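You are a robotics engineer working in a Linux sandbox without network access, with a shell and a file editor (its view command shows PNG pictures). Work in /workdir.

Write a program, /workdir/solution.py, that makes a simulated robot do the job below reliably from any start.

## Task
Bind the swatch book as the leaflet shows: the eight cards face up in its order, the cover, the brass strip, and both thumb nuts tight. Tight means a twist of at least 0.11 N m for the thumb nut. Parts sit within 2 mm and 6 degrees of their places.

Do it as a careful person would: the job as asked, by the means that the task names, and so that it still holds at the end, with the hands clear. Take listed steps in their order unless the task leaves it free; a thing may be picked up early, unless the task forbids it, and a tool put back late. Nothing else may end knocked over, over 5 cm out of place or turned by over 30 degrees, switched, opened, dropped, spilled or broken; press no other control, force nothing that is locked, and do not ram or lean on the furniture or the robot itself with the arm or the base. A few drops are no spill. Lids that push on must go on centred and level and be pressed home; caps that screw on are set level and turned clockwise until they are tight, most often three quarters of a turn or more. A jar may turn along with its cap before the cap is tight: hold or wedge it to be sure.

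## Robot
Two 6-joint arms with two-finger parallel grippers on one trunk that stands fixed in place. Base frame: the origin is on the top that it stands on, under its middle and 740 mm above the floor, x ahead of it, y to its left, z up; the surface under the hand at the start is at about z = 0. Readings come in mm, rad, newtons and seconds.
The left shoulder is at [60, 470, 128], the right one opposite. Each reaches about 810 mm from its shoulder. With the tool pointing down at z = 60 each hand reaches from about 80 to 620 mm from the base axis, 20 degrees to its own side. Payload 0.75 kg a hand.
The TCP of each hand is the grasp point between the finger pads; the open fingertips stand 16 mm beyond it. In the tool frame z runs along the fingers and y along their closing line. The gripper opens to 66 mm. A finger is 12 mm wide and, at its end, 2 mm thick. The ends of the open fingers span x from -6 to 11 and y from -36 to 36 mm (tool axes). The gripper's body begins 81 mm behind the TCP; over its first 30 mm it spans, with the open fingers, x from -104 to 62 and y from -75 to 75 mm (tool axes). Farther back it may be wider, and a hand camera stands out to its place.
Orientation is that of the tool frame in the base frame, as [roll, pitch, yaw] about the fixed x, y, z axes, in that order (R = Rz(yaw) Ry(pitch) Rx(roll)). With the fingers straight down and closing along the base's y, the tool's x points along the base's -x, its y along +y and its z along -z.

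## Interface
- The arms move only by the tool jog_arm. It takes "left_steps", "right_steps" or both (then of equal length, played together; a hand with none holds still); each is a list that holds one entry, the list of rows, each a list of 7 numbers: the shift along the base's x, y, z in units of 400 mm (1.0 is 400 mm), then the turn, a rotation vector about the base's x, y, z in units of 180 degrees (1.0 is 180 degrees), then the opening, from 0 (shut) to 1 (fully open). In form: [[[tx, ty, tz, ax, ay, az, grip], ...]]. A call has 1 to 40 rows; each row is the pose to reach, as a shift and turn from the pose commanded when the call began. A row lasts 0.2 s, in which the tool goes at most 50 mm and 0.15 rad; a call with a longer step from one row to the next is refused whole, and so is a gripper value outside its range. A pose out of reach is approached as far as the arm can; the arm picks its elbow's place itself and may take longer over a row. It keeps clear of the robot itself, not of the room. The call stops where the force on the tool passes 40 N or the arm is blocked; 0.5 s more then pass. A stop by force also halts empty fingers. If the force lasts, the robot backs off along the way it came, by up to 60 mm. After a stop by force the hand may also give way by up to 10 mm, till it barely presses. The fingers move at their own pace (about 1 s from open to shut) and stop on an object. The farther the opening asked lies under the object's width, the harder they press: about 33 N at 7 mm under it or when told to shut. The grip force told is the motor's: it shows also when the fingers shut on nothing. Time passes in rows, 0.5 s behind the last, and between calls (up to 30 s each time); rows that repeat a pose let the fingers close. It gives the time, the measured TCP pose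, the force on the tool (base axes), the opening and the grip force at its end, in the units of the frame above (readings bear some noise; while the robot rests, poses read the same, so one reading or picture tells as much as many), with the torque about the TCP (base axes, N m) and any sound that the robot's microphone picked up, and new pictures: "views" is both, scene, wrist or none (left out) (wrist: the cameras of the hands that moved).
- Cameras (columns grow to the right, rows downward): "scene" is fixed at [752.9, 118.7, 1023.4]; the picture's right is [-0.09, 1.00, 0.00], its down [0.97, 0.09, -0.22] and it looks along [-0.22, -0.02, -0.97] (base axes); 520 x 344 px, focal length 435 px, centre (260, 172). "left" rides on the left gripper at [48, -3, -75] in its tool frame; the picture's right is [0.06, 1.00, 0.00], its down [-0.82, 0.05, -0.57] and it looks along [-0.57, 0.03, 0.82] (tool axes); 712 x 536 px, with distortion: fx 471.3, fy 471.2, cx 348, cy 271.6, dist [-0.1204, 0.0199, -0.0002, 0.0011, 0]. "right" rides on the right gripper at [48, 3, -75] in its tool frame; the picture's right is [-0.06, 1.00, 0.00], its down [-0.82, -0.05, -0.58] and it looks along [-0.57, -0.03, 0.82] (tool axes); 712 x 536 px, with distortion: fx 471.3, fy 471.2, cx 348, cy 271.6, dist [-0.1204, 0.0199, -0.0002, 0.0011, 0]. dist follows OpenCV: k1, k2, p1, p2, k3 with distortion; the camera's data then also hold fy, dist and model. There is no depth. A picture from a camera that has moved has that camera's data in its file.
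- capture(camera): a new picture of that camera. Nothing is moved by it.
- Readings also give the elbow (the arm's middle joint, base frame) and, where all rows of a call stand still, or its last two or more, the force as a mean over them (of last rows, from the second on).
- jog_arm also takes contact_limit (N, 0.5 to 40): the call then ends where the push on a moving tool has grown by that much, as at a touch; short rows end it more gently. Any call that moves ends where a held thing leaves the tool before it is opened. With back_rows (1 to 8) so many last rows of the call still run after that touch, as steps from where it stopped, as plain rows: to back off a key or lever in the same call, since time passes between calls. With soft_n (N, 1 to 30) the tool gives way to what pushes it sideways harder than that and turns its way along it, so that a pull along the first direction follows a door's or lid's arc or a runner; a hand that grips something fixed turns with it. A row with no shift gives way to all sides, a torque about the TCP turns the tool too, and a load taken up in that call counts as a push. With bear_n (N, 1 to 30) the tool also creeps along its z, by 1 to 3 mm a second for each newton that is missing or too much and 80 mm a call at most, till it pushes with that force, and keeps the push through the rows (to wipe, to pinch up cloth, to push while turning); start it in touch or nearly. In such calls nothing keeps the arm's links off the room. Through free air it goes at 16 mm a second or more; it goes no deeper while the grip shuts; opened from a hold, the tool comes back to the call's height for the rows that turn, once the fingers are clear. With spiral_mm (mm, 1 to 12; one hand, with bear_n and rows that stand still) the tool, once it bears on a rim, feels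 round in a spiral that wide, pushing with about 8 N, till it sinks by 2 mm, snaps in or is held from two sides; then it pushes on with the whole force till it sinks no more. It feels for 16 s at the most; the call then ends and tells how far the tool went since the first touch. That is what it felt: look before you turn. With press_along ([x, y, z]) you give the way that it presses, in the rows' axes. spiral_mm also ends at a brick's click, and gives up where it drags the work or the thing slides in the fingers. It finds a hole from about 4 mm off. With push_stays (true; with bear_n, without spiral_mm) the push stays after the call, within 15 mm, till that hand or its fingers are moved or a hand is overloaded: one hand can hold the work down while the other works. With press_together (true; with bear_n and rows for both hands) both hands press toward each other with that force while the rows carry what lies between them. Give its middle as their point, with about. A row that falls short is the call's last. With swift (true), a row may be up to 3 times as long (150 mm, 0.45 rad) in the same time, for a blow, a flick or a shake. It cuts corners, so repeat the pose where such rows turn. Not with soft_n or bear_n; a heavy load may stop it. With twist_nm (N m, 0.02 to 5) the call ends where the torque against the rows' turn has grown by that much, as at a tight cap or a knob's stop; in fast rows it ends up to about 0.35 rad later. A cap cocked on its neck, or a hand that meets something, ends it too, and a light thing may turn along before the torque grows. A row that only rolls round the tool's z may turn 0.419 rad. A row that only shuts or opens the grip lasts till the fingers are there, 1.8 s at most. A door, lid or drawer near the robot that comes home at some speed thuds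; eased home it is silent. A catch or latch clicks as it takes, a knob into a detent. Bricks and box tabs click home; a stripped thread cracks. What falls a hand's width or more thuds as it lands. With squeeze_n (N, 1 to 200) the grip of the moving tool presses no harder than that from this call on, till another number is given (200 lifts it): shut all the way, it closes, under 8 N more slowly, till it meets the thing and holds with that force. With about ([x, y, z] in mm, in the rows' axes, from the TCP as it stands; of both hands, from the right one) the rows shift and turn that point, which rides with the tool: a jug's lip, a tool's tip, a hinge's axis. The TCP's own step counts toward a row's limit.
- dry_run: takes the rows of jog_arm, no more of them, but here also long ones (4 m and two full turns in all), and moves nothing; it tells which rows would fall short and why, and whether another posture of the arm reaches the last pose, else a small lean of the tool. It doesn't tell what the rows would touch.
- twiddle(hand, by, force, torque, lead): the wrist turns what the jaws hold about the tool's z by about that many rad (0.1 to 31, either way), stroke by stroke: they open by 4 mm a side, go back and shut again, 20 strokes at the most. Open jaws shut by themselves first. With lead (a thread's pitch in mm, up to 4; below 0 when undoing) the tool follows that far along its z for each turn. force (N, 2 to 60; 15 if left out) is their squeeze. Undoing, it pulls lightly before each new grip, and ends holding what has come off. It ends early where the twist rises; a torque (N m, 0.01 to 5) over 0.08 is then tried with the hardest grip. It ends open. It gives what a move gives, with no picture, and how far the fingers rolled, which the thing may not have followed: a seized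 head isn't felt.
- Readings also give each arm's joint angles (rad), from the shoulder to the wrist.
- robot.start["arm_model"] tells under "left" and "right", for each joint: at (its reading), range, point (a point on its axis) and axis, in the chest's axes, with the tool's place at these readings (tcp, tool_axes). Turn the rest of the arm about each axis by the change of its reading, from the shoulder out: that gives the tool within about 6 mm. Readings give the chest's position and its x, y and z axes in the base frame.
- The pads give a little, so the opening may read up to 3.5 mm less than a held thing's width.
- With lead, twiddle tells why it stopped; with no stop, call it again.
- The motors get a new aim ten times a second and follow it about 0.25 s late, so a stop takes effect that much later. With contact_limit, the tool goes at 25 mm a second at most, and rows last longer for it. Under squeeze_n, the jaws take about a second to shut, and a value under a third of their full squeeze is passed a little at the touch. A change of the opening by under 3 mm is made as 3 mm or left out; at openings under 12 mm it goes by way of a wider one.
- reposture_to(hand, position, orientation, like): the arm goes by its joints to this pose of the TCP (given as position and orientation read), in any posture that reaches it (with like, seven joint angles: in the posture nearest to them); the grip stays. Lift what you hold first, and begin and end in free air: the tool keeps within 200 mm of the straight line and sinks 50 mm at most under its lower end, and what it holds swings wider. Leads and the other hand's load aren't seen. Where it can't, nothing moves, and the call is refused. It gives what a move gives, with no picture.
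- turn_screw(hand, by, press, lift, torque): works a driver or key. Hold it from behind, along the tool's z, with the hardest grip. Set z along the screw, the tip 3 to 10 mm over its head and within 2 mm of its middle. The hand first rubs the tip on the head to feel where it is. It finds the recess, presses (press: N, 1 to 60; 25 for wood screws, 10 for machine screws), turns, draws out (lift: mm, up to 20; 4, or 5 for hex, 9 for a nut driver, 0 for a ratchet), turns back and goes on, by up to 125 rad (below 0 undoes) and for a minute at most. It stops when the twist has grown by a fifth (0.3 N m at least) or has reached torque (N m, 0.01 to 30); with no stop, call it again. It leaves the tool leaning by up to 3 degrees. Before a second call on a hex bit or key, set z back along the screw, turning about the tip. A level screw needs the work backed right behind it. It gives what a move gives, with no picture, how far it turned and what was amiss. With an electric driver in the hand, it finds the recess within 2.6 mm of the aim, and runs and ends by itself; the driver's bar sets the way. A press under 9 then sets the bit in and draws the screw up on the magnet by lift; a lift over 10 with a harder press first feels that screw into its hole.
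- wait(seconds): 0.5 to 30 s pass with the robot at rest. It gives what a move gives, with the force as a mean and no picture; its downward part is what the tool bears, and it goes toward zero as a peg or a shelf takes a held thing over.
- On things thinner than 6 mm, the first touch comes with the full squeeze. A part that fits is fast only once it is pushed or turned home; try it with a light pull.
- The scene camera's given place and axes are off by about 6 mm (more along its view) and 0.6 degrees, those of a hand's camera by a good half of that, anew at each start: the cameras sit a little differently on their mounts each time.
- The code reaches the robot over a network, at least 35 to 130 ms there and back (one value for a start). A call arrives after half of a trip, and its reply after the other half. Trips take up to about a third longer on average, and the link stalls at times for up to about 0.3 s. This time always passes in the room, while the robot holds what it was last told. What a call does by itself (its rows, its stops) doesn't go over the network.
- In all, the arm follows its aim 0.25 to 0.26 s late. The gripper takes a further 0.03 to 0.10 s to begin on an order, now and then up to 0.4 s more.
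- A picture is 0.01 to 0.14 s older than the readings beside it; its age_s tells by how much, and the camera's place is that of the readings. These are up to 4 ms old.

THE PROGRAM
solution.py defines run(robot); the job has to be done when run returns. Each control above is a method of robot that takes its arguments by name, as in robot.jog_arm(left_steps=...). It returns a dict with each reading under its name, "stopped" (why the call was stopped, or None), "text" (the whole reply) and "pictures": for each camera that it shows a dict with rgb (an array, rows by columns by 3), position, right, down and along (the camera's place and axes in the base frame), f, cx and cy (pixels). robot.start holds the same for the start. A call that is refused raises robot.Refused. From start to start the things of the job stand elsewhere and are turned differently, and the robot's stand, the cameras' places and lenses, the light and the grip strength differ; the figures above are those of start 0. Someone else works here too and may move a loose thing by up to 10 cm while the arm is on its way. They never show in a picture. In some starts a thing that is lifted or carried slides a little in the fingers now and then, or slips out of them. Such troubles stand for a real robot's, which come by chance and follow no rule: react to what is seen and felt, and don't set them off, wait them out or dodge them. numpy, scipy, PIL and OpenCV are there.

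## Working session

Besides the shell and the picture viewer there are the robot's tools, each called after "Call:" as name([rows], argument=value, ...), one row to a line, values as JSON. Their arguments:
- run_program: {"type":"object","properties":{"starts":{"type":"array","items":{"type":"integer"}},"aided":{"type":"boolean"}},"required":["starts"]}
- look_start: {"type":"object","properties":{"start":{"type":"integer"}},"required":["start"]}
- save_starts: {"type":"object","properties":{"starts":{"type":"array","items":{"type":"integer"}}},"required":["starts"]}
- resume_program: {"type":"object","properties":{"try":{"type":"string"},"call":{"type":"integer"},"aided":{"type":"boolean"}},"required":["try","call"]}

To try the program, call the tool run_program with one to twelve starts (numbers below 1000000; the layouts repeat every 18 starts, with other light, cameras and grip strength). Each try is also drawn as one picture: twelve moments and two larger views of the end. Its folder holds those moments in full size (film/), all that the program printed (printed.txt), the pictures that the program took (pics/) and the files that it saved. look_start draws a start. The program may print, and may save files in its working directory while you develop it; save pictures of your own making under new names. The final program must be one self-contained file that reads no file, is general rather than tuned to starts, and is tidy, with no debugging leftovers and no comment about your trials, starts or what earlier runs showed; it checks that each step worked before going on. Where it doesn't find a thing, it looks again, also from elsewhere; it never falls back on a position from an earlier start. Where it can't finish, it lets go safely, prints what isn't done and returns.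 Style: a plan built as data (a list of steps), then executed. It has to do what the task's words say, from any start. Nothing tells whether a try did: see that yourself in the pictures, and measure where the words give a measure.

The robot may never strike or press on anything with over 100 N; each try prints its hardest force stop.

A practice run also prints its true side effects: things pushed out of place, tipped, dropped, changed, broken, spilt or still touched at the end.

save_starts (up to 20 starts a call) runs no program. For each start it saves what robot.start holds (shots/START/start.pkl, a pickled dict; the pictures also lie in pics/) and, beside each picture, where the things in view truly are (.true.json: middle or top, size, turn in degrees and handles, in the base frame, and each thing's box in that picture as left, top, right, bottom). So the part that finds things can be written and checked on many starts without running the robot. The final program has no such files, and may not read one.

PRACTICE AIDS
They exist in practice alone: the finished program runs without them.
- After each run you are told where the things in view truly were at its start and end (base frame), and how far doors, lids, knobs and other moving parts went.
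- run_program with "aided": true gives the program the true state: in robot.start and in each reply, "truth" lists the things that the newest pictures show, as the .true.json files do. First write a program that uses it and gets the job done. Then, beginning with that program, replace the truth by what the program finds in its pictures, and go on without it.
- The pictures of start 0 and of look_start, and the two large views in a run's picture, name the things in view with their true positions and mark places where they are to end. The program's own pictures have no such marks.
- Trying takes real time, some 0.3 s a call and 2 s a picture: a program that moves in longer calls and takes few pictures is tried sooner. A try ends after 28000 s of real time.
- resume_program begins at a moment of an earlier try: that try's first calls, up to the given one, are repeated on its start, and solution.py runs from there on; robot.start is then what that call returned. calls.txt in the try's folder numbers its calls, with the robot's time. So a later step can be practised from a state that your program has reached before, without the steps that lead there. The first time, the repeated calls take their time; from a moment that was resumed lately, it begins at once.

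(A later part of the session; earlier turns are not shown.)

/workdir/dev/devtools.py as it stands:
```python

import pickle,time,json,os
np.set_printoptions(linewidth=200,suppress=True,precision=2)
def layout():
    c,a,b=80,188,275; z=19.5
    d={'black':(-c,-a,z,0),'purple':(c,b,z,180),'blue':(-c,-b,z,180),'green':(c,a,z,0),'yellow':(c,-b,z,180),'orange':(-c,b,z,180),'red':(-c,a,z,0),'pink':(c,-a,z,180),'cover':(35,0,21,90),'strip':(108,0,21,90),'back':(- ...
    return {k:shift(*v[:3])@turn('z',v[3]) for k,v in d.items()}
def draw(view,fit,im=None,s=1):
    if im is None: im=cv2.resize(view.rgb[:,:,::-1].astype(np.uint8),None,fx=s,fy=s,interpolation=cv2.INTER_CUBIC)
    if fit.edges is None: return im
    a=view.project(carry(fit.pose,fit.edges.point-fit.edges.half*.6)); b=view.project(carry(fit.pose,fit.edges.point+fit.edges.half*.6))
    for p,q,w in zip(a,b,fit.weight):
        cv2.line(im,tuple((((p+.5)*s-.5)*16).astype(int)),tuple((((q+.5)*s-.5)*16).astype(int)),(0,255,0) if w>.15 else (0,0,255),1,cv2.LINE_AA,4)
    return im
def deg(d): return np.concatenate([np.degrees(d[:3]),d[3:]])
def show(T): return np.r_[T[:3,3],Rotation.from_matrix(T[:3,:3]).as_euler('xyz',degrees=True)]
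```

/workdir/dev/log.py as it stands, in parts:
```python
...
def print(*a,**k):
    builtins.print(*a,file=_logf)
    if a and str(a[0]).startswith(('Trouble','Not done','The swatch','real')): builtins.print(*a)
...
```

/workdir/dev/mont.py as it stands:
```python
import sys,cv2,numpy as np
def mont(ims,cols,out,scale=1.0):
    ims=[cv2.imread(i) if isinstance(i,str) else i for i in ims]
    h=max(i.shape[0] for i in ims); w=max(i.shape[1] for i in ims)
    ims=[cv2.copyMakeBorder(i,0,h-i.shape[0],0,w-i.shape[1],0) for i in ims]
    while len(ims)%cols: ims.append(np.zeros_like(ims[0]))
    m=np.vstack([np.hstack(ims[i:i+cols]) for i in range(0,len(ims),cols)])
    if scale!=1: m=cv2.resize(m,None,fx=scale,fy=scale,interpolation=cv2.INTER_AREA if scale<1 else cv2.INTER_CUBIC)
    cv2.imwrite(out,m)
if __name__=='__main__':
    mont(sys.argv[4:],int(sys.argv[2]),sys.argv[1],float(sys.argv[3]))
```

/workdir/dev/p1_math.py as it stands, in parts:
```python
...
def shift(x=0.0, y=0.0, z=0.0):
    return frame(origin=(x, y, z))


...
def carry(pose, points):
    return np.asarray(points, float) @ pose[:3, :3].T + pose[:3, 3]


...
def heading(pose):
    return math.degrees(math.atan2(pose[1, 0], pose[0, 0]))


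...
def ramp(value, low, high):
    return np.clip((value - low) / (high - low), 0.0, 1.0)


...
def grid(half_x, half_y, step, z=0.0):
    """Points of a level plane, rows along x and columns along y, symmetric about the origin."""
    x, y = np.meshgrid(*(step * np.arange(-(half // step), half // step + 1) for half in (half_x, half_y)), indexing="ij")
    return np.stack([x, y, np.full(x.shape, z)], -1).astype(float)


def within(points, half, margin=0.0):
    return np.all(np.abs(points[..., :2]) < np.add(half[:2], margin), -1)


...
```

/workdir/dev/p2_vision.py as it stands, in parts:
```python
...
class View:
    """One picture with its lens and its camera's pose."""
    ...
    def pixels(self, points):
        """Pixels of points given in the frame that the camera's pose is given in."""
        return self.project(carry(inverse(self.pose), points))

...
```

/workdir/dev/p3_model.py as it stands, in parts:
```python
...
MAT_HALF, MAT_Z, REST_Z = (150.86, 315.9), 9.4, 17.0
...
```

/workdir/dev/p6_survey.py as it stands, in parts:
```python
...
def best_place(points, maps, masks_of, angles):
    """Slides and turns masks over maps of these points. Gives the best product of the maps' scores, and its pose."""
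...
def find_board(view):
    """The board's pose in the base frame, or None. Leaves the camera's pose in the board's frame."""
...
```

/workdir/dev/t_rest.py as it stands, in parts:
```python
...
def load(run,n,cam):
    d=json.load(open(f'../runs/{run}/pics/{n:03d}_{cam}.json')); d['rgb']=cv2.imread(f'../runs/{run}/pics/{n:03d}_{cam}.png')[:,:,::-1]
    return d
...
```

View /tmp/s109.png

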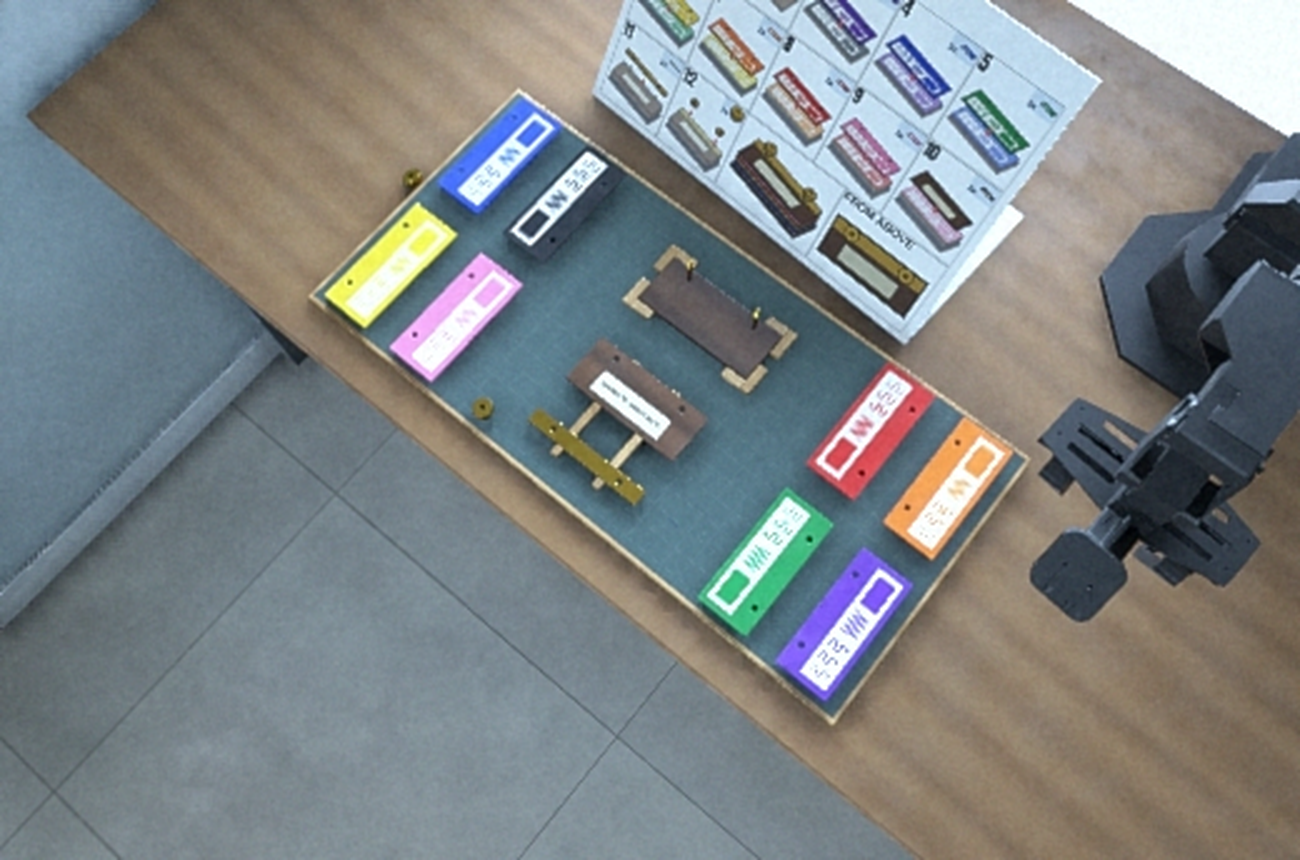

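```bash
cd /workdir; cat dev/t_survey.py | head -60; echo ------; cat dev/t_sv.py | head -50; echo -----; cat dev/lib.py | head -40; nproc; sed -n 110,255p dev/p2_vision.py
```

```text
exec(open('/workdir/dev/lib.py').read())
def tname(n):
    for k in LEAFLET_ORDER+['back','leaflet','board','nut']:
        if k in n.split(): return k
def test(pic,truth,tag):
    t0=time.time(); v=View(pic); B=find_board(v)
    if B is None: print(tag,'NO BOARD'); return
    T={}; nuts=[]
    for t in truth:
        k=tname(t['name'])
        if k=='nut': nuts.append(t['centre'])
        else: T[k]=t
    Bt=shift(*T['board']['centre'][:2],0)
    s,Lf=find_leaflet(v); block_out(v,carry(Lf,[(x,y,0) for x in (3,-300) for y in (-214,214)]))
    parts=[plate(k) for k in LEAFLET_ORDER]
    out=[]; bx=[(JIG,(67,29,0))]; sc=[]; lay=layout(); worst=0; wa=0
    for p in parts:
        q,pose=find_plate(v,p,bx); p.pose=pose; sc.append(q)
        if pose is not None: bx.append(p.box()); sc.append(0); sc[-1]=find_plate(v,p,bx)[0]
        if pose is None: out.append(p.name+' NONE'); continue
        d=norm((pose-lay[p.name])[:2,3]); a=abs((heading(pose)-heading(lay[p.name])+180)%360-180)
        if p.name=='strip': a=min(a,180-a)
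        if d>6 or a>6: out.append(f'{p.name} {d:.0f} {a:.0f} {q:.2f}')
        else: worst=max(worst,d); wa=max(wa,a)
    ns=find_nuts(v,[p.box() for p in parts if p.pose is not None]+[(JIG,(67,29,0))])
    nn=[(round(float(s),2),round(min([norm(carry(Bt,P[:3,3])[:2]-c[:2]) for c in nuts] or [99]))) for s,P in ns[:4]]
    lt=T.get('leaflet')
    le=''
    if lt: Lt=inverse(Bt)@shift(*lt['centre'][:2])@turn('z',lt['yaw']-90)@shift(96.5); le=np.r_[(Lf-Lt)[:2,3],heading(Lf)-heading(Lt)].round()
    print(tag,show(inverse(Bt)@B)[[0,1,5]].round(1),f'worst {worst:.1f} {wa:.0f} min {min(sc[::2]):.2f} {LEAFLET_ORDER[np.argmin(sc[::2])]} false {max(sc[1::2]):.2f} {LEAFLET_ORDER[np.argmax(sc[1::2])]}',out,nn,f'leaf {s:.2f}',le,f'{time.time()-t0:.1f}s')
if __name__=='__main__':
  for i in sys.argv[1:]:
    st=pickle.load(open(f'../shots/{i}/start.pkl','rb'))
    test(st['pictures']['scene'],json.load(open(f'../shots/{i}/pics/000_scene.true.json'))['things'],i)
------
from lib import *
class R: pass
for i in range(18):
    r=R(); r.start=pickle.load(open(f'../shots/{i}/start.pkl','rb')); b=Bench(r); v=View(r.start['pictures']['scene']); b.place_board(v); b.spot(v,b.parts)
    T=json.load(open(f'../shots/{i}/pics/000_scene.true.json'))['things']; c=[t for t in T if 'board' in t['name']][0]['centre']
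    bad=[(k,None if p.pose is None else show(p.pose).round().tolist()) for k,p in b.plates.items() if p.pose is None or not alike(p.pose,layout()[k],4,6)]
    nuts=[np.subtract(t['centre'],(*c[:2],0)) for t in T if 'nut' in t['name']]
    print(i,bad,[None if n.pose is None else min((n.pose[:3,3]-(0,0,6.5)-t for t in nuts),key=norm).round().tolist() for n in b.nuts])
-----
import sys,pickle,json,time,glob,os
sys.path.insert(0,'/workdir/dev')
for f in sorted(glob.glob('/workdir/dev/p[0-9a]_*.py')): exec(compile(open(f).read(),f,'exec'))
from mont import mont
exec(open('/workdir/dev/devtools.py').read())
def looks(run):
    L=pickle.load(open(f'/workdir/runs/{run}/looks.pkl','rb')); fs=sorted(glob.glob(f'/workdir/runs/{run}/pics/*.png'),key=lambda f:int(os.path.basename(f).split('_')[0]))
    caps=max(l['cap'] for l in L); calls=[l for l in open(f'/workdir/runs/{run}/calls.txt')]
    first=os.path.basename(fs[0]).split('_')[0]; fs=[f for f in fs if not os.path.basename(f).startswith(first+'_')]
    for l in L: l['file']=fs[l['cap']-1] if len(fs)>=l['cap'] else None
    return L
def view_of(l):
    d=json.load(open(l['file'][:-4]+'.json')); d['rgb']=cv2.imread(l['file'])[:,:,::-1]; v=View(d); v.pose=l['pose']; v.blocked=finger_mask(v,l['mount'],l['width']); return v
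2
    for pose, half in boxes:
        back = inverse(pose)
        start = carry(back, eye)
        ray = carry(back, points) - start
        ray[np.abs(ray) < 1e-9] = 1e-9
        first, second = (-np.asarray(half) - start) / ray, (np.asarray(half) - start) / ray
        enter, leave = np.minimum(first, second).max(1), np.maximum(first, second).min(1)
        hidden |= (enter < leave) & (leave > 0) & ((1 - enter) * np.linalg.norm(ray, axis=1) > 1.5)
    return hidden


def visible_edges(view, edges, pose, boxes):
    """The pieces that the camera sees when the model has this pose in the camera's frame."""
    eye = inverse(pose)[:3, 3]
    facing = np.sum(edges.out * (eye - edges.point), 1) > 0
    edges = edges[~(facing & (edges.kind == BLOCK)) & ~(~facing & (edges.kind == HOLE))]
    facing = np.sum(edges.out * (eye - edges.point), 1) > 0
    edges.point = edges.point - np.outer(edges.depth * facing, (0, 0, 1))
    sight = edges.point - eye
    plane = np.cross(sight, edges.half)
    across = np.abs(np.sum(plane * edges.out, 1)) / np.linalg.norm(plane, axis=1) / np.linalg.norm(sight, axis=1)
    seen = (edges.kind != LINE) | (across * view.focal[0] > 1.2)
    for end in (edges.point - edges.half, edges.point + edges.half):
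        local = carry(pose, end)
        seen &= (local[:, 2] > 15) & view.shows(view.project(local))
        seen &= ~behind_boxes(end, eye, boxes)
    return edges[seen]


def edge_evidence(view, edges, pose, reach):
    """Searches across each piece. Gives its pixel, its normal, and per pixel of offset a score and a fine offset."""
    pixel = view.project(carry(pose, edges.point))
    along = view.project(carry(pose, edges.point + edges.half)) - pixel
    normal = np.column_stack([along[:, 1], -along[:, 0]])
    normal /= np.maximum(np.linalg.norm(normal, axis=1, keepdims=True), 1e-9)
    outward = view.project(carry(pose, edges.point + edges.out)) - pixel
    normal *= np.where(np.sum(normal * outward, 1) < 0, -1, 1)[:, None]

    pad = 6
    offsets = np.arange(-reach - pad, reach + pad + 1)
    across = pixel[:, None] + offsets[None, :, None] * normal[:, None]
    profile = view.colours(across[:, :, None] + np.linspace(-1, 1, 7)[:, None] * along[:, None, None]).mean(2)

    def near(by):
        return profile[:, pad - 1 + by:profile.shape[1] - pad + 1 + by]

    inner, outer = (near(-2) + near(-3)) / 2, (near(2) + near(3)) / 2
    step = np.log(inner + 10) - np.log(outer + 10)
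    step -= 0.4 * step.mean(2, keepdims=True)
    wanted = edges.contrast - 0.4 * edges.contrast.mean(1, keepdims=True)
    size, wanted_size = np.linalg.norm(step, axis=2), np.linalg.norm(wanted, axis=1)[:, None]
    likeness = np.sum(step * wanted[:, None], 2) / np.maximum(size * wanted_size, 1e-6)
    score = ramp(likeness, 0.45, 0.8) * ramp(size, 0.05, np.clip(0.3 * wanted_size, 0.12, 0.3))
    score = np.where((edges.kind == RIM)[:, None], np.maximum(score, 0.5 * ramp(size, 0.08, 0.3)), score)
    strength = np.linalg.norm(near(-1) - near(1), axis=2)

    lines = edges.kind == LINE
    if lines.any():
        left, right = (near(-4) + near(-5))[lines] / 2, (near(4) + near(5))[lines] / 2
        level = (left + right).mean(2) / 2 + 10
        ridge = ((near(-1) + 2 * near(0) + near(1))[lines].mean(2) / 4 + 10) / level - 1
        even = np.abs(left - right).max(2) / level
        teal = np.log((left + right)[..., 1] + 20) - np.log((left + right)[..., 0] + 20)
        score[lines] = (0.6 * ramp(ridge - even / 3, 0.008, 0.028) * ramp(ridge, 0.25, 0.15)
                        * ramp(even, 0.16, 0.08) * ramp(teal, 0.05, 0.11))
        strength[lines] = ridge

    before, middle, after = strength[:, :-2], strength[:, 1:-1], strength[:, 2:]
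    peak = (middle > before) & (middle >= after)
    fine = np.clip(0.5 * (before - after) / np.minimum(before - 2 * middle + after, -1e-9), -0.5, 0.5)
    score = score[:, 1:-1] * peak * view.shows(across[:, pad:-pad], 3)
    return pixel, normal, score, offsets[pad:-pad] + fine


def sensitivity(view, points, normal, pose, pivot):
    """Pixels that each piece moves across itself per unit of turn and shift in the pivot's frame."""
    local = carry(inverse(pivot) @ pose, points)
    base = view.project(carry(pivot, local))
    units = [1e-4] * 3 + [1e-2] * 3
    moved = [view.project(carry(pivot @ twist(np.eye(6)[i] * units[i]), local)) for i in range(6)]
    return np.column_stack([np.sum((moved[i] - base) * normal, 1) / units[i] for i in range(6)])


def best_step(score, slopes, sigma, reach, offset):
    """The small motion that lays most pieces on edges: a random search that narrows."""
    chance = np.random.default_rng(1)
    rows = np.arange(len(score))[None] * (score.shape[1] + 2)
    pixels = np.sqrt(np.mean((slopes * sigma) ** 2, 0))
    blur = max(2.0, reach / 9)
    steps = chance.normal(size=(4000, 6)) * sigma * chance.uniform(0.2, 1.3, (4000, 1))
    while True:
        kernel = np.exp(-0.5 * (np.arange(-round(2.5 * blur), round(2.5 * blur) + 1) / blur) ** 2)
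        wide = cv2.filter2D(score.astype(np.float32), -1, kernel[None].astype(np.float32), borderType=cv2.BORDER_CONSTANT)
        wide = np.minimum(wide, score.max(1, keepdims=True))
        wide = np.pad(wide - wide.mean(1, keepdims=True), ((0, 0), (1, 1))).astype(np.float32).ravel()
        index = np.clip(np.rint(steps @ slopes.T) + reach + 1, 0, 2 * reach + 2).astype(np.int32)
        merit = wide[index + rows].sum(1) - 0.3 * np.sum(((steps + offset) / sigma) ** 2, 1)
        best = steps[np.argsort(-merit)[:60]]
        if blur < 1.6:
            return best[0]
        scatter = np.minimum(0.5 * sigma, 0.7 * blur / np.maximum(pixels, 1e-9) * sigma)
        information = slopes.T @ slopes / len(slopes) / (0.6 * blur) ** 2 + np.diag(1 / (0.4 * sigma) ** 2)
        loose = chance.normal(size=(720, 6)) @ inverse(np.linalg.cholesky(information))
        tight = chance.normal(size=(720, 6)) * scatter
        steps = np.concatenate([best, np.tile(best, (12, 1)) + loose, np.tile(best, (12, 1)) + tight])
        blur *= 0.75


@dataclass
class Fit:
    pose: np.ndarray        # of the model, in the camera's frame
    covariance: np.ndarray  # of turn and shift in the pivot's frame
    found: float            # pieces that lie on an edge
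    share: float            # their share of the pieces in view
    merit: float = -math.inf    # for comparing fits: clear edges count for it, missing ones against it

    @property
    def good(self):
        return self.share > 0.65 and self.found >= 14


def fit_edges(view, edges, guess, pivot, sigma, boxes=(), reach=40):
    """Lays a model on the picture. The guess is off by about sigma, in the pivot's frame (both in the camera's)."""
    pose, covariance = guess, np.diag(sigma ** 2)
    searches = [size for size in (reach, reach // 2) if size > 8]
    for size in searches + [6, 4, 3, 3]:
        seen = visible_edges(view, edges, pose, boxes)
        if len(seen) < 6:
            return Fit(guess, np.diag(sigma ** 2), 0.0, 0.0)
        _, normal, score, offsets = edge_evidence(view, seen, pose, size)
        slopes = sensitivity(view, seen.point, normal, pose, pivot)
        moved = untwist(inverse(pivot) @ pose @ inverse(guess) @ pivot)
        if size in searches:
            step = best_step(score, slopes, sigma, size, moved)
        else:
            choice = np.argmax(score * np.exp(-0.5 * (offsets / (0.6 * size)) ** 2), 1)
            rows = np.arange(len(seen))
            miss, trust = offsets[rows, choice], score[rows, choice]
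            step = np.zeros(6)
            for limit in (1.2 * size, 0.8 * size, 0.6 * size):
                weight = trust * np.clip(1 - ((miss - slopes @ step) / limit) ** 2, 0, 1) ** 2
                covariance = inverse((slopes.T * weight) @ slopes + np.diag(1 / sigma ** 2))
                step = covariance @ ((slopes.T * weight) @ miss - moved / sigma ** 2)
        pose = pivot @ twist(step) @ inverse(pivot) @ pose
    found = float(np.sum(weight > 0.15))
    return Fit(pose, covariance, found, found / len(seen), weight.sum() - 0.3 * len(seen))
```

Call:
save_starts(starts=[5000,5001,5002,5003,5004,5005,5006,5007,5008,5009,5010,5011,5012,5013,5014,5015,5016,5017,5018,5019])

```text
shots/5000: start.pkl, pics/000_scene.true.json, pics/000_right.true.json, pics/000_left.true.json
shots/5001: start.pkl, pics/000_scene.true.json, pics/000_right.true.json, pics/000_left.true.json
shots/5002: start.pkl, pics/000_scene.true.json, pics/000_right.true.json, pics/000_left.true.json
shots/5003: start.pkl, pics/000_scene.true.json, pics/000_right.true.json, pics/000_left.true.json
shots/5004: start.pkl, pics/000_scene.true.json, pics/000_right.true.json, pics/000_left.true.json
shots/5005: start.pkl, pics/000_scene.true.json, pics/000_right.true.json, pics/000_left.true.json
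shots/5006: start.pkl, pics/000_scene.true.json, pics/000_right.true.json, pics/000_left.true.json
shots/5007: start.pkl, pics/000_scene.true.json, pics/000_right.true.json, pics/000_left.true.json
shots/5008: start.pkl, pics/000_scene.true.json, pics/000_right.true.json, pics/000_left.true.json
shots/5009: start.pkl, pics/000_scene.true.json, pics/000_right.true.json, pics/000_left.true.json
shots/5010: start.pkl, pics/000_scene.true.json, pics/000_right.true.json, pics/000_left.true.json
shots/5011: start.pkl, pics/000_scene.true.json, pics/000_right.true.json, pics/000_left.true.json
shots/5012: start.pkl, pics/000_scene.true.json, pics/000_right.true.json, pics/000_left.true.json
shots/5013: start.pkl, pics/000_scene.true.json, pics/000_right.true.json, pics/000_left.true.json
shots/5014: start.pkl, pics/000_scene.true.json, pics/000_right.true.json, pics/000_left.true.json
shots/5015: start.pkl, pics/000_scene.true.json, pics/000_right.true.json, pics/000_left.true.json
shots/5016: start.pkl, pics/000_scene.true.json, pics/000_right.true.json, pics/000_left.true.json
shots/5017: start.pkl, pics/000_scene.true.json, pics/000_right.true.json, pics/000_left.true.json
shots/5018: start.pkl, pics/000_scene.true.json, pics/000_right.true.json, pics/000_left.true.json
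shots/5019: start.pkl, pics/000_scene.true.json, pics/000_right.true.json, pics/000_left.true.json
```

Call:
save_starts(starts=[5020,5021,5022,5023,5024,5025,5026,5027,5028,5029,5030,5031,5032,5033,5034,5035,5036,5037,5038,5039])

```text
shots/5020: start.pkl, pics/000_scene.true.json, pics/000_right.true.json, pics/000_left.true.json
shots/5021: start.pkl, pics/000_scene.true.json, pics/000_right.true.json, pics/000_left.true.json
shots/5022: start.pkl, pics/000_scene.true.json, pics/000_right.true.json, pics/000_left.true.json
shots/5023: start.pkl, pics/000_scene.true.json, pics/000_right.true.json, pics/000_left.true.json
shots/5024: start.pkl, pics/000_scene.true.json, pics/000_right.true.json, pics/000_left.true.json
shots/5025: start.pkl, pics/000_scene.true.json, pics/000_right.true.json, pics/000_left.true.json
shots/5026: start.pkl, pics/000_scene.true.json, pics/000_right.true.json, pics/000_left.true.json
shots/5027: start.pkl, pics/000_scene.true.json, pics/000_right.true.json, pics/000_left.true.json
shots/5028: start.pkl, pics/000_scene.true.json, pics/000_right.true.json, pics/000_left.true.json
shots/5029: start.pkl, pics/000_scene.true.json, pics/000_right.true.json, pics/000_left.true.json
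shots/5030: start.pkl, pics/000_scene.true.json, pics/000_right.true.json, pics/000_left.true.json
shots/5031: start.pkl, pics/000_scene.true.json, pics/000_right.true.json, pics/000_left.true.json
shots/5032: start.pkl, pics/000_scene.true.json, pics/000_right.true.json, pics/000_left.true.json
shots/5033: start.pkl, pics/000_scene.true.json, pics/000_right.true.json, pics/000_left.true.json
shots/5034: start.pkl, pics/000_scene.true.json, pics/000_right.true.json, pics/000_left.true.json
shots/5035: start.pkl, pics/000_scene.true.json, pics/000_right.true.json, pics/000_left.true.json
shots/5036: start.pkl, pics/000_scene.true.json, pics/000_right.true.json, pics/000_left.true.json
shots/5037: start.pkl, pics/000_scene.true.json, pics/000_right.true.json, pics/000_left.true.json
shots/5038: start.pkl, pics/000_scene.true.json, pics/000_right.true.json, pics/000_left.true.json
shots/5039: start.pkl, pics/000_scene.true.json, pics/000_right.true.json, pics/000_left.true.json
```

Call:
save_starts(starts=[5040,5041,5042,5043,5044,5045,5046,5047,5048,5049,5050,5051,5052,5053,5054,5055,5056,5057,5058,5059])

```text
shots/5040: start.pkl, pics/000_scene.true.json, pics/000_right.true.json, pics/000_left.true.json
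shots/5041: start.pkl, pics/000_scene.true.json, pics/000_right.true.json, pics/000_left.true.json
shots/5042: start.pkl, pics/000_scene.true.json, pics/000_right.true.json, pics/000_left.true.json
shots/5043: start.pkl, pics/000_scene.true.json, pics/000_right.true.json, pics/000_left.true.json
shots/5044: start.pkl, pics/000_scene.true.json, pics/000_right.true.json, pics/000_left.true.json
shots/5045: start.pkl, pics/000_scene.true.json, pics/000_right.true.json, pics/000_left.true.json
shots/5046: start.pkl, pics/000_scene.true.json, pics/000_right.true.json, pics/000_left.true.json
shots/5047: start.pkl, pics/000_scene.true.json, pics/000_right.true.json, pics/000_left.true.json
shots/5048: start.pkl, pics/000_scene.true.json, pics/000_right.true.json, pics/000_left.true.json
shots/5049: start.pkl, pics/000_scene.true.json, pics/000_right.true.json, pics/000_left.true.json
shots/5050: start.pkl, pics/000_scene.true.json, pics/000_right.true.json, pics/000_left.true.json
shots/5051: start.pkl, pics/000_scene.true.json, pics/000_right.true.json, pics/000_left.true.json
shots/5052: start.pkl, pics/000_scene.true.json, pics/000_right.true.json, pics/000_left.true.json
shots/5053: start.pkl, pics/000_scene.true.json, pics/000_right.true.json, pics/000_left.true.json
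shots/5054: start.pkl, pics/000_scene.true.json, pics/000_right.true.json, pics/000_left.true.json
shots/5055: start.pkl, pics/000_scene.true.json, pics/000_right.true.json, pics/000_left.true.json
shots/5056: start.pkl, pics/000_scene.true.json, pics/000_right.true.json, pics/000_left.true.json
shots/5057: start.pkl, pics/000_scene.true.json, pics/000_right.true.json, pics/000_left.true.json
shots/5058: start.pkl, pics/000_scene.true.json, pics/000_right.true.json, pics/000_left.true.json
shots/5059: start.pkl, pics/000_scene.true.json, pics/000_right.true.json, pics/000_left.true.json
```

```bash
cd /workdir/dev; cat > t_board.py <<'EOF'
from lib import *
def pic_of(f):
    d=json.load(open(f[:-4]+'.json')); d['rgb']=cv2.imread(f)[:,:,::-1]; return d
cases=[('109',pic_of('../runs/048_start109/pics/013_scene.png'),(460,100))]
for i in sorted(map(int,os.listdir('../shots'))):
    T=json.load(open(f'../shots/{i}/pics/000_scene.true.json'))['things']; c=[t for t in T if 'board' in t['name']]
    cases.append((i,pic_of(f'../shots/{i}/pics/000_scene.png'),c[0]['centre'][:2] if c else None))
if __name__=='__main__':
  for tag,p,c in cases:
    view=View(p)
    def masks_of(back, step):
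        local = carry(back, grid(440, 440, step))
        mat = within(local, MAT_HALF)
        return [[(1.0, mat), (-0.5, within(local, np.add(MAT_HALF, (20, 90))) & ~mat)]]
    points = grid(450, 750, 6, MAT_Z) + (450, 0, 0)
    colours = np.log(view.colours(view.pixels(points)) + 10)
    s, place = best_place(points, [ramp(colours[..., 1] - colours[..., 0], -0.05, 0.2)], masks_of, range(-45, 46, 3))
    B=find_board(view)
    mat=carry(shift(*c,0),grid(*MAT_HALF,8,MAT_Z).reshape(-1,3)); v=View(p); m=np.median(v.colours(v.pixels(mat)),0)
    print(tag,c,'coarse',round(s,2),(place[:2,3]-c).round(),round(heading(place)),'fit',None if B is None else (B[:2,3]-c).round(),'mat',m.round())
EOF
python t_board.py; grep -n "^MAT\|^WOOD\|^TABLE\|MAT_HALF =" p*.py
```

```text
109 (460, 100) coarse 0.7 [ 302. -544.] -3 fit None mat [ 89. 115. 125.]
0 [460.0, 100.0] coarse 0.61 [-16. -10.] 0 fit [-9. -2.] mat [ 77.  96. 102.]
1 [460.0, 100.0] coarse 0.58 [14.  2.] -3 fit [10.  2.] mat [ 97. 120. 122.]
2 [460.0, 50.0] coarse 0.58 [-4. -2.] 0 fit [-11.   1.] mat [ 82. 101. 107.]
3 [460.0, 50.0] coarse 0.62 [ 2. 10.] 0 fit [6. 8.] mat [ 91. 117. 119.]
4 [460.0, 100.0] coarse 0.58 [8. 2.] 0 fit [4. 7.] mat [73. 89. 90.]
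5 [460.0, 50.0] coarse 0.56 [2. 4.] 0 fit [5. 7.] mat [ 99. 118. 119.]
6 [460.0, 100.0] coarse 0.61 [-10. -10.] 0 fit [-5. -4.] mat [65. 84. 85.]
7 [460.0, 100.0] coarse 0.61 [ 14. -10.] 0 fit [ 13. -10.] mat [ 91. 112. 115.]
8 [460.0, 100.0] coarse 0.62 [2. 8.] 0 fit [1. 8.] mat [75. 91. 97.]
9 [460.0, 100.0] coarse 0.6 [ 2. -4.] 0 fit [ 1. -2.] mat [ 94. 118. 122.]
10 [460.0, 100.0] coarse 0.66 [ -4. -16.] 0 fit [  3. -12.] mat [62. 81. 86.]
11 [460.0, 100.0] coarse 0.62 [14. -4.] 0 fit [13. -1.] mat [76. 94. 96.]
12 [460.0, 100.0] coarse 0.64 [  8. -16.] 0 fit [  8. -13.] mat [ 79. 100. 106.]
13 [460.0, 100.0] coarse 0.6 [-4.  2.] 0 fit [-3.  4.] mat [71. 88. 87.]
14 [460.0, 100.0] coarse 0.62 [-4. -4.] 0 fit [-3. -7.] mat [ 91. 110. 111.]
15 [460.0, 100.0] coarse 0.61 [-10.   2.] 0 fit [ 4. -2.] mat [71. 89. 89.]
16 [460.0, 50.0] coarse 0.59 [8. 4.] 0 fit [-0. 10.] mat [ 72.  92. 102.]
17 [460.0, 100.0] coarse 0.65 [  8. -22.] 0 fit [ 10. -22.] mat [ 83. 106. 110.]
5000 [460.0, 100.0] coarse 0.56 [ 2. -4.] -3 fit [-1.  0.] mat [78. 92. 89.]
5001 [460.0, 100.0] coarse 0.58 [  2. -10.] 0 fit [ -1. -10.] mat [74. 90. 96.]
5002 [460.0, 50.0] coarse 0.6 [ 2. -2.] 0 fit [-6.  1.] mat [74. 93. 98.]
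5003 [460.0, 100.0] coarse 0.58 [-16. -10.] 0 fit [ -4. -13.] mat [66. 78. 79.]
5004 [460.0, 100.0] coarse 0.61 [-10. -10.] 0 fit [-13. -11.] mat [80. 99. 97.]
5005 [460.0, 100.0] coarse 0.61 [ 8. -4.] 0 fit [ 4. -1.] mat [ 85. 108. 112.]
5006 [460.0, 50.0] coarse 0.62 [-4.  4.] 0 fit [-5.  4.] mat [ 97. 119. 118.]
5007 [460.0, 50.0] coarse 0.64 [-10.  -8.] 0 fit [-6. -7.] mat [74. 92. 98.]
5008 [460.0, 100.0] coarse 0.59 [ 8. -4.] 0 fit [  2. -11.] mat [59. 72. 72.]
5009 [460.0, 50.0] coarse 0.62 [-10.  -2.] 0 fit [-11.  -3.] mat [103. 129. 129.]
5010 [460.0, 100.0] coarse 0.6 [ -4. -10.] 0 fit [-9. -5.] mat [75. 92. 88.]
5011 [460.0, 100.0] coarse 0.64 [2. 2.] 0 fit [5. 4.] mat [ 89. 114. 118.]
5012 [460.0, 100.0] coarse 0.58 [  8. -22.] 0 fit [  6. -18.] mat [74. 85. 82.]
5013 [460.0, 100.0] coarse 0.58 [2. 2.] 0 fit [-2. -2.] mat [66. 81. 81.]
5014 [460.0, 100.0] coarse 0.6 [ 8. -4.] 0 fit [ 5. -2.] mat [71. 85. 87.]
5015 [460.0, 100.0] coarse 0.64 [2. 2.] 0 fit [2. 3.] mat [ 83. 110. 117.]
5016 [460.0, 100.0] coarse 0.63 [-10.   2.] 0 fit [-12.   0.] mat [70. 88. 90.]
5017 [460.0, 100.0] coarse 0.62 [2. 2.] 0 fit [1. 4.] mat [ 82. 104. 108.]
5018 [460.0, 100.0] coarse 0.65 [2. 8.] 0 fit [2. 7.] mat [ 72.  94. 102.]
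5019 [460.0, 100.0] coarse 0.61 [-16.   2.] 0 fit [-14.   5.] mat [ 90. 112. 122.]
5020 [460.0, 50.0] coarse 0.61 [-4.  4.] 0 fit [-3.  5.] mat [ 84. 106. 111.]
5021 [460.0, 100.0] coarse 0.57 [-10.  14.] 0 fit [-11.  13.] mat [75. 89. 89.]
5022 [460.0, 100.0] coarse 0.6 [2. 2.] 0 fit [-2.  5.] mat [ 84. 102. 103.]
5023 [460.0, 100.0] coarse 0.65 [  8. -16.] 0 fit [  6. -17.] mat [ 89. 115. 121.]
5024 [460.0, 50.0] coarse 0.6 [ 2. -2.] 0 fit [3. 0.] mat [75. 92. 89.]
5025 [460.0, 50.0] coarse 0.65 [8. 4.] 0 fit [7. 3.] mat [64. 82. 85.]
5026 [460.0, 100.0] coarse 0.64 [ 8. 14.] 0 fit [ 4. 13.] mat [101. 126. 130.]
5027 [460.0, 50.0] coarse 0.64 [-16.  -2.] 0 fit [-12.   6.] mat [ 76.  98. 106.]
5028 [460.0, 100.0] coarse 0.6 [  8. -10.] 0 fit [  6. -12.] mat [80. 97. 96.]
5029 [460.0, 100.0] coarse 0.62 [  2. -10.] 0 fit [ 0. -9.] mat [ 82. 104. 111.]
5030 [460.0, 100.0] coarse 0.59 [-10.   2.] 0 fit [-8.  5.] mat [ 84. 101. 100.]
5031 [460.0, 100.0] coarse 0.55 [-4. -4.] 0 fit [-5. -2.] mat [84. 98. 96.]
5032 [460.0, 100.0] coarse 0.61 [-4.  8.] 0 fit [1. 7.] mat [54. 70. 72.]
5033 [460.0, 100.0] coarse 0.58 [14. -4.] 0 fit [  7. -11.] mat [62. 75. 76.]
5034 [460.0, 100.0] coarse 0.64 [-10.   2.] 0 fit [-10.  -1.] mat [100. 125. 133.]
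5035 [460.0, 100.0] coarse 0.62 [-16. -10.] 0 fit [-10.  -9.] mat [ 79. 100. 101.]
5036 [460.0, 100.0] coarse 0.59 [-10.  -4.] 0 fit [-7. -3.] mat [ 87. 107. 109.]
5037 [460.0, 100.0] coarse 0.64 [-4.  8.] 0 fit [-4.  8.] mat [75. 94. 93.]
5038 [460.0, 50.0] coarse 0.6 [-4. -8.] 0 fit [-11.  -7.] mat [100. 123. 126.]
5039 [460.0, 100.0] coarse 0.56 [-10.   2.] 0 fit [-10.   3.] mat [106. 125. 121.]
5040 [460.0, 100.0] coarse 0.62 [ 302. -544.] -3 fit None mat [74. 93. 99.]
5041 [460.0, 100.0] coarse 0.58 [  2. -10.] 0 fit [  2. -11.] mat [ 93. 110. 111.]
5042 [460.0, 50.0] coarse 0.63 [  2. -14.] 0 fit [  3. -11.] mat [58. 75. 79.]
5043 [460.0, 50.0] coarse 0.63 [2. 4.] 0 fit [-0.  4.] mat [77. 95. 98.]
5044 [460.0, 100.0] coarse 0.65 [-10.   8.] 0 fit [-8.  7.] mat [ 72.  94. 102.]
5045 [460.0, 50.0] coarse 0.59 [-4.  4.] 0 fit [-3.  7.] mat [109. 130. 133.]
5046 [460.0, 100.0] coarse 0.62 [2. 2.] 0 fit [-1.  0.] mat [101. 128. 129.]
5047 [460.0, 100.0] coarse 0.59 [-4.  2.] 0 fit [-2.  1.] mat [106. 128. 137.]
5048 [460.0, 100.0] coarse 0.62 [2. 2.] 0 fit [3. 4.] mat [68. 81. 85.]
5049 [460.0, 100.0] coarse 0.6 [ 8. -4.] 0 fit [ 7. -2.] mat [ 93. 116. 121.]
5050 [460.0, 100.0] coarse 0.54 [14. -4.] 0 fit [10. -3.] mat [ 93. 106. 106.]
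5051 [460.0, 100.0] coarse 0.62 [ 2. -4.] 0 fit [ 2. -6.] mat [ 91. 114. 122.]
5052 [460.0, 100.0] coarse 0.61 [ -4. -16.] 0 fit [ -5. -14.] mat [103. 128. 130.]
5053 [460.0, 100.0] coarse 0.63 [2. 8.] 0 fit [-2. 11.] mat [66. 81. 82.]
5054 [460.0, 100.0] coarse 0.59 [ 2. -4.] 0 fit [ 3. -2.] mat [ 81.  99. 100.]
5055 [460.0, 100.0] coarse 0.58 [-4. -4.] 0 fit [-8. -5.] mat [72. 82. 83.]
5056 [460.0, 50.0] coarse 0.61 [2. 4.] 0 fit [4. 3.] mat [ 84. 104. 104.]
5057 [460.0, 100.0] coarse 0.62 [ 2. -4.] 0 fit [ 1. -3.] mat [101. 123. 127.]
5058 [460.0, 100.0] coarse 0.62 [8. 2.] 0 fit [6. 2.] mat [127. 156. 164.]
5059 [460.0, 100.0] coarse 0.59 [-16.  -4.] 0 fit [-12.   2.] mat [72. 89. 87.]
p3_model.py:9:MAT, WOOD, TABLE, WHITE, DARK = (79, 99, 104), (180, 152, 115), (143, 116, 93), (240, 242, 248), (25, 30, 32)
p3_model.py:16:MAT_HALF, MAT_Z, REST_Z = (150.86, 315.9), 9.4, 17.0
```

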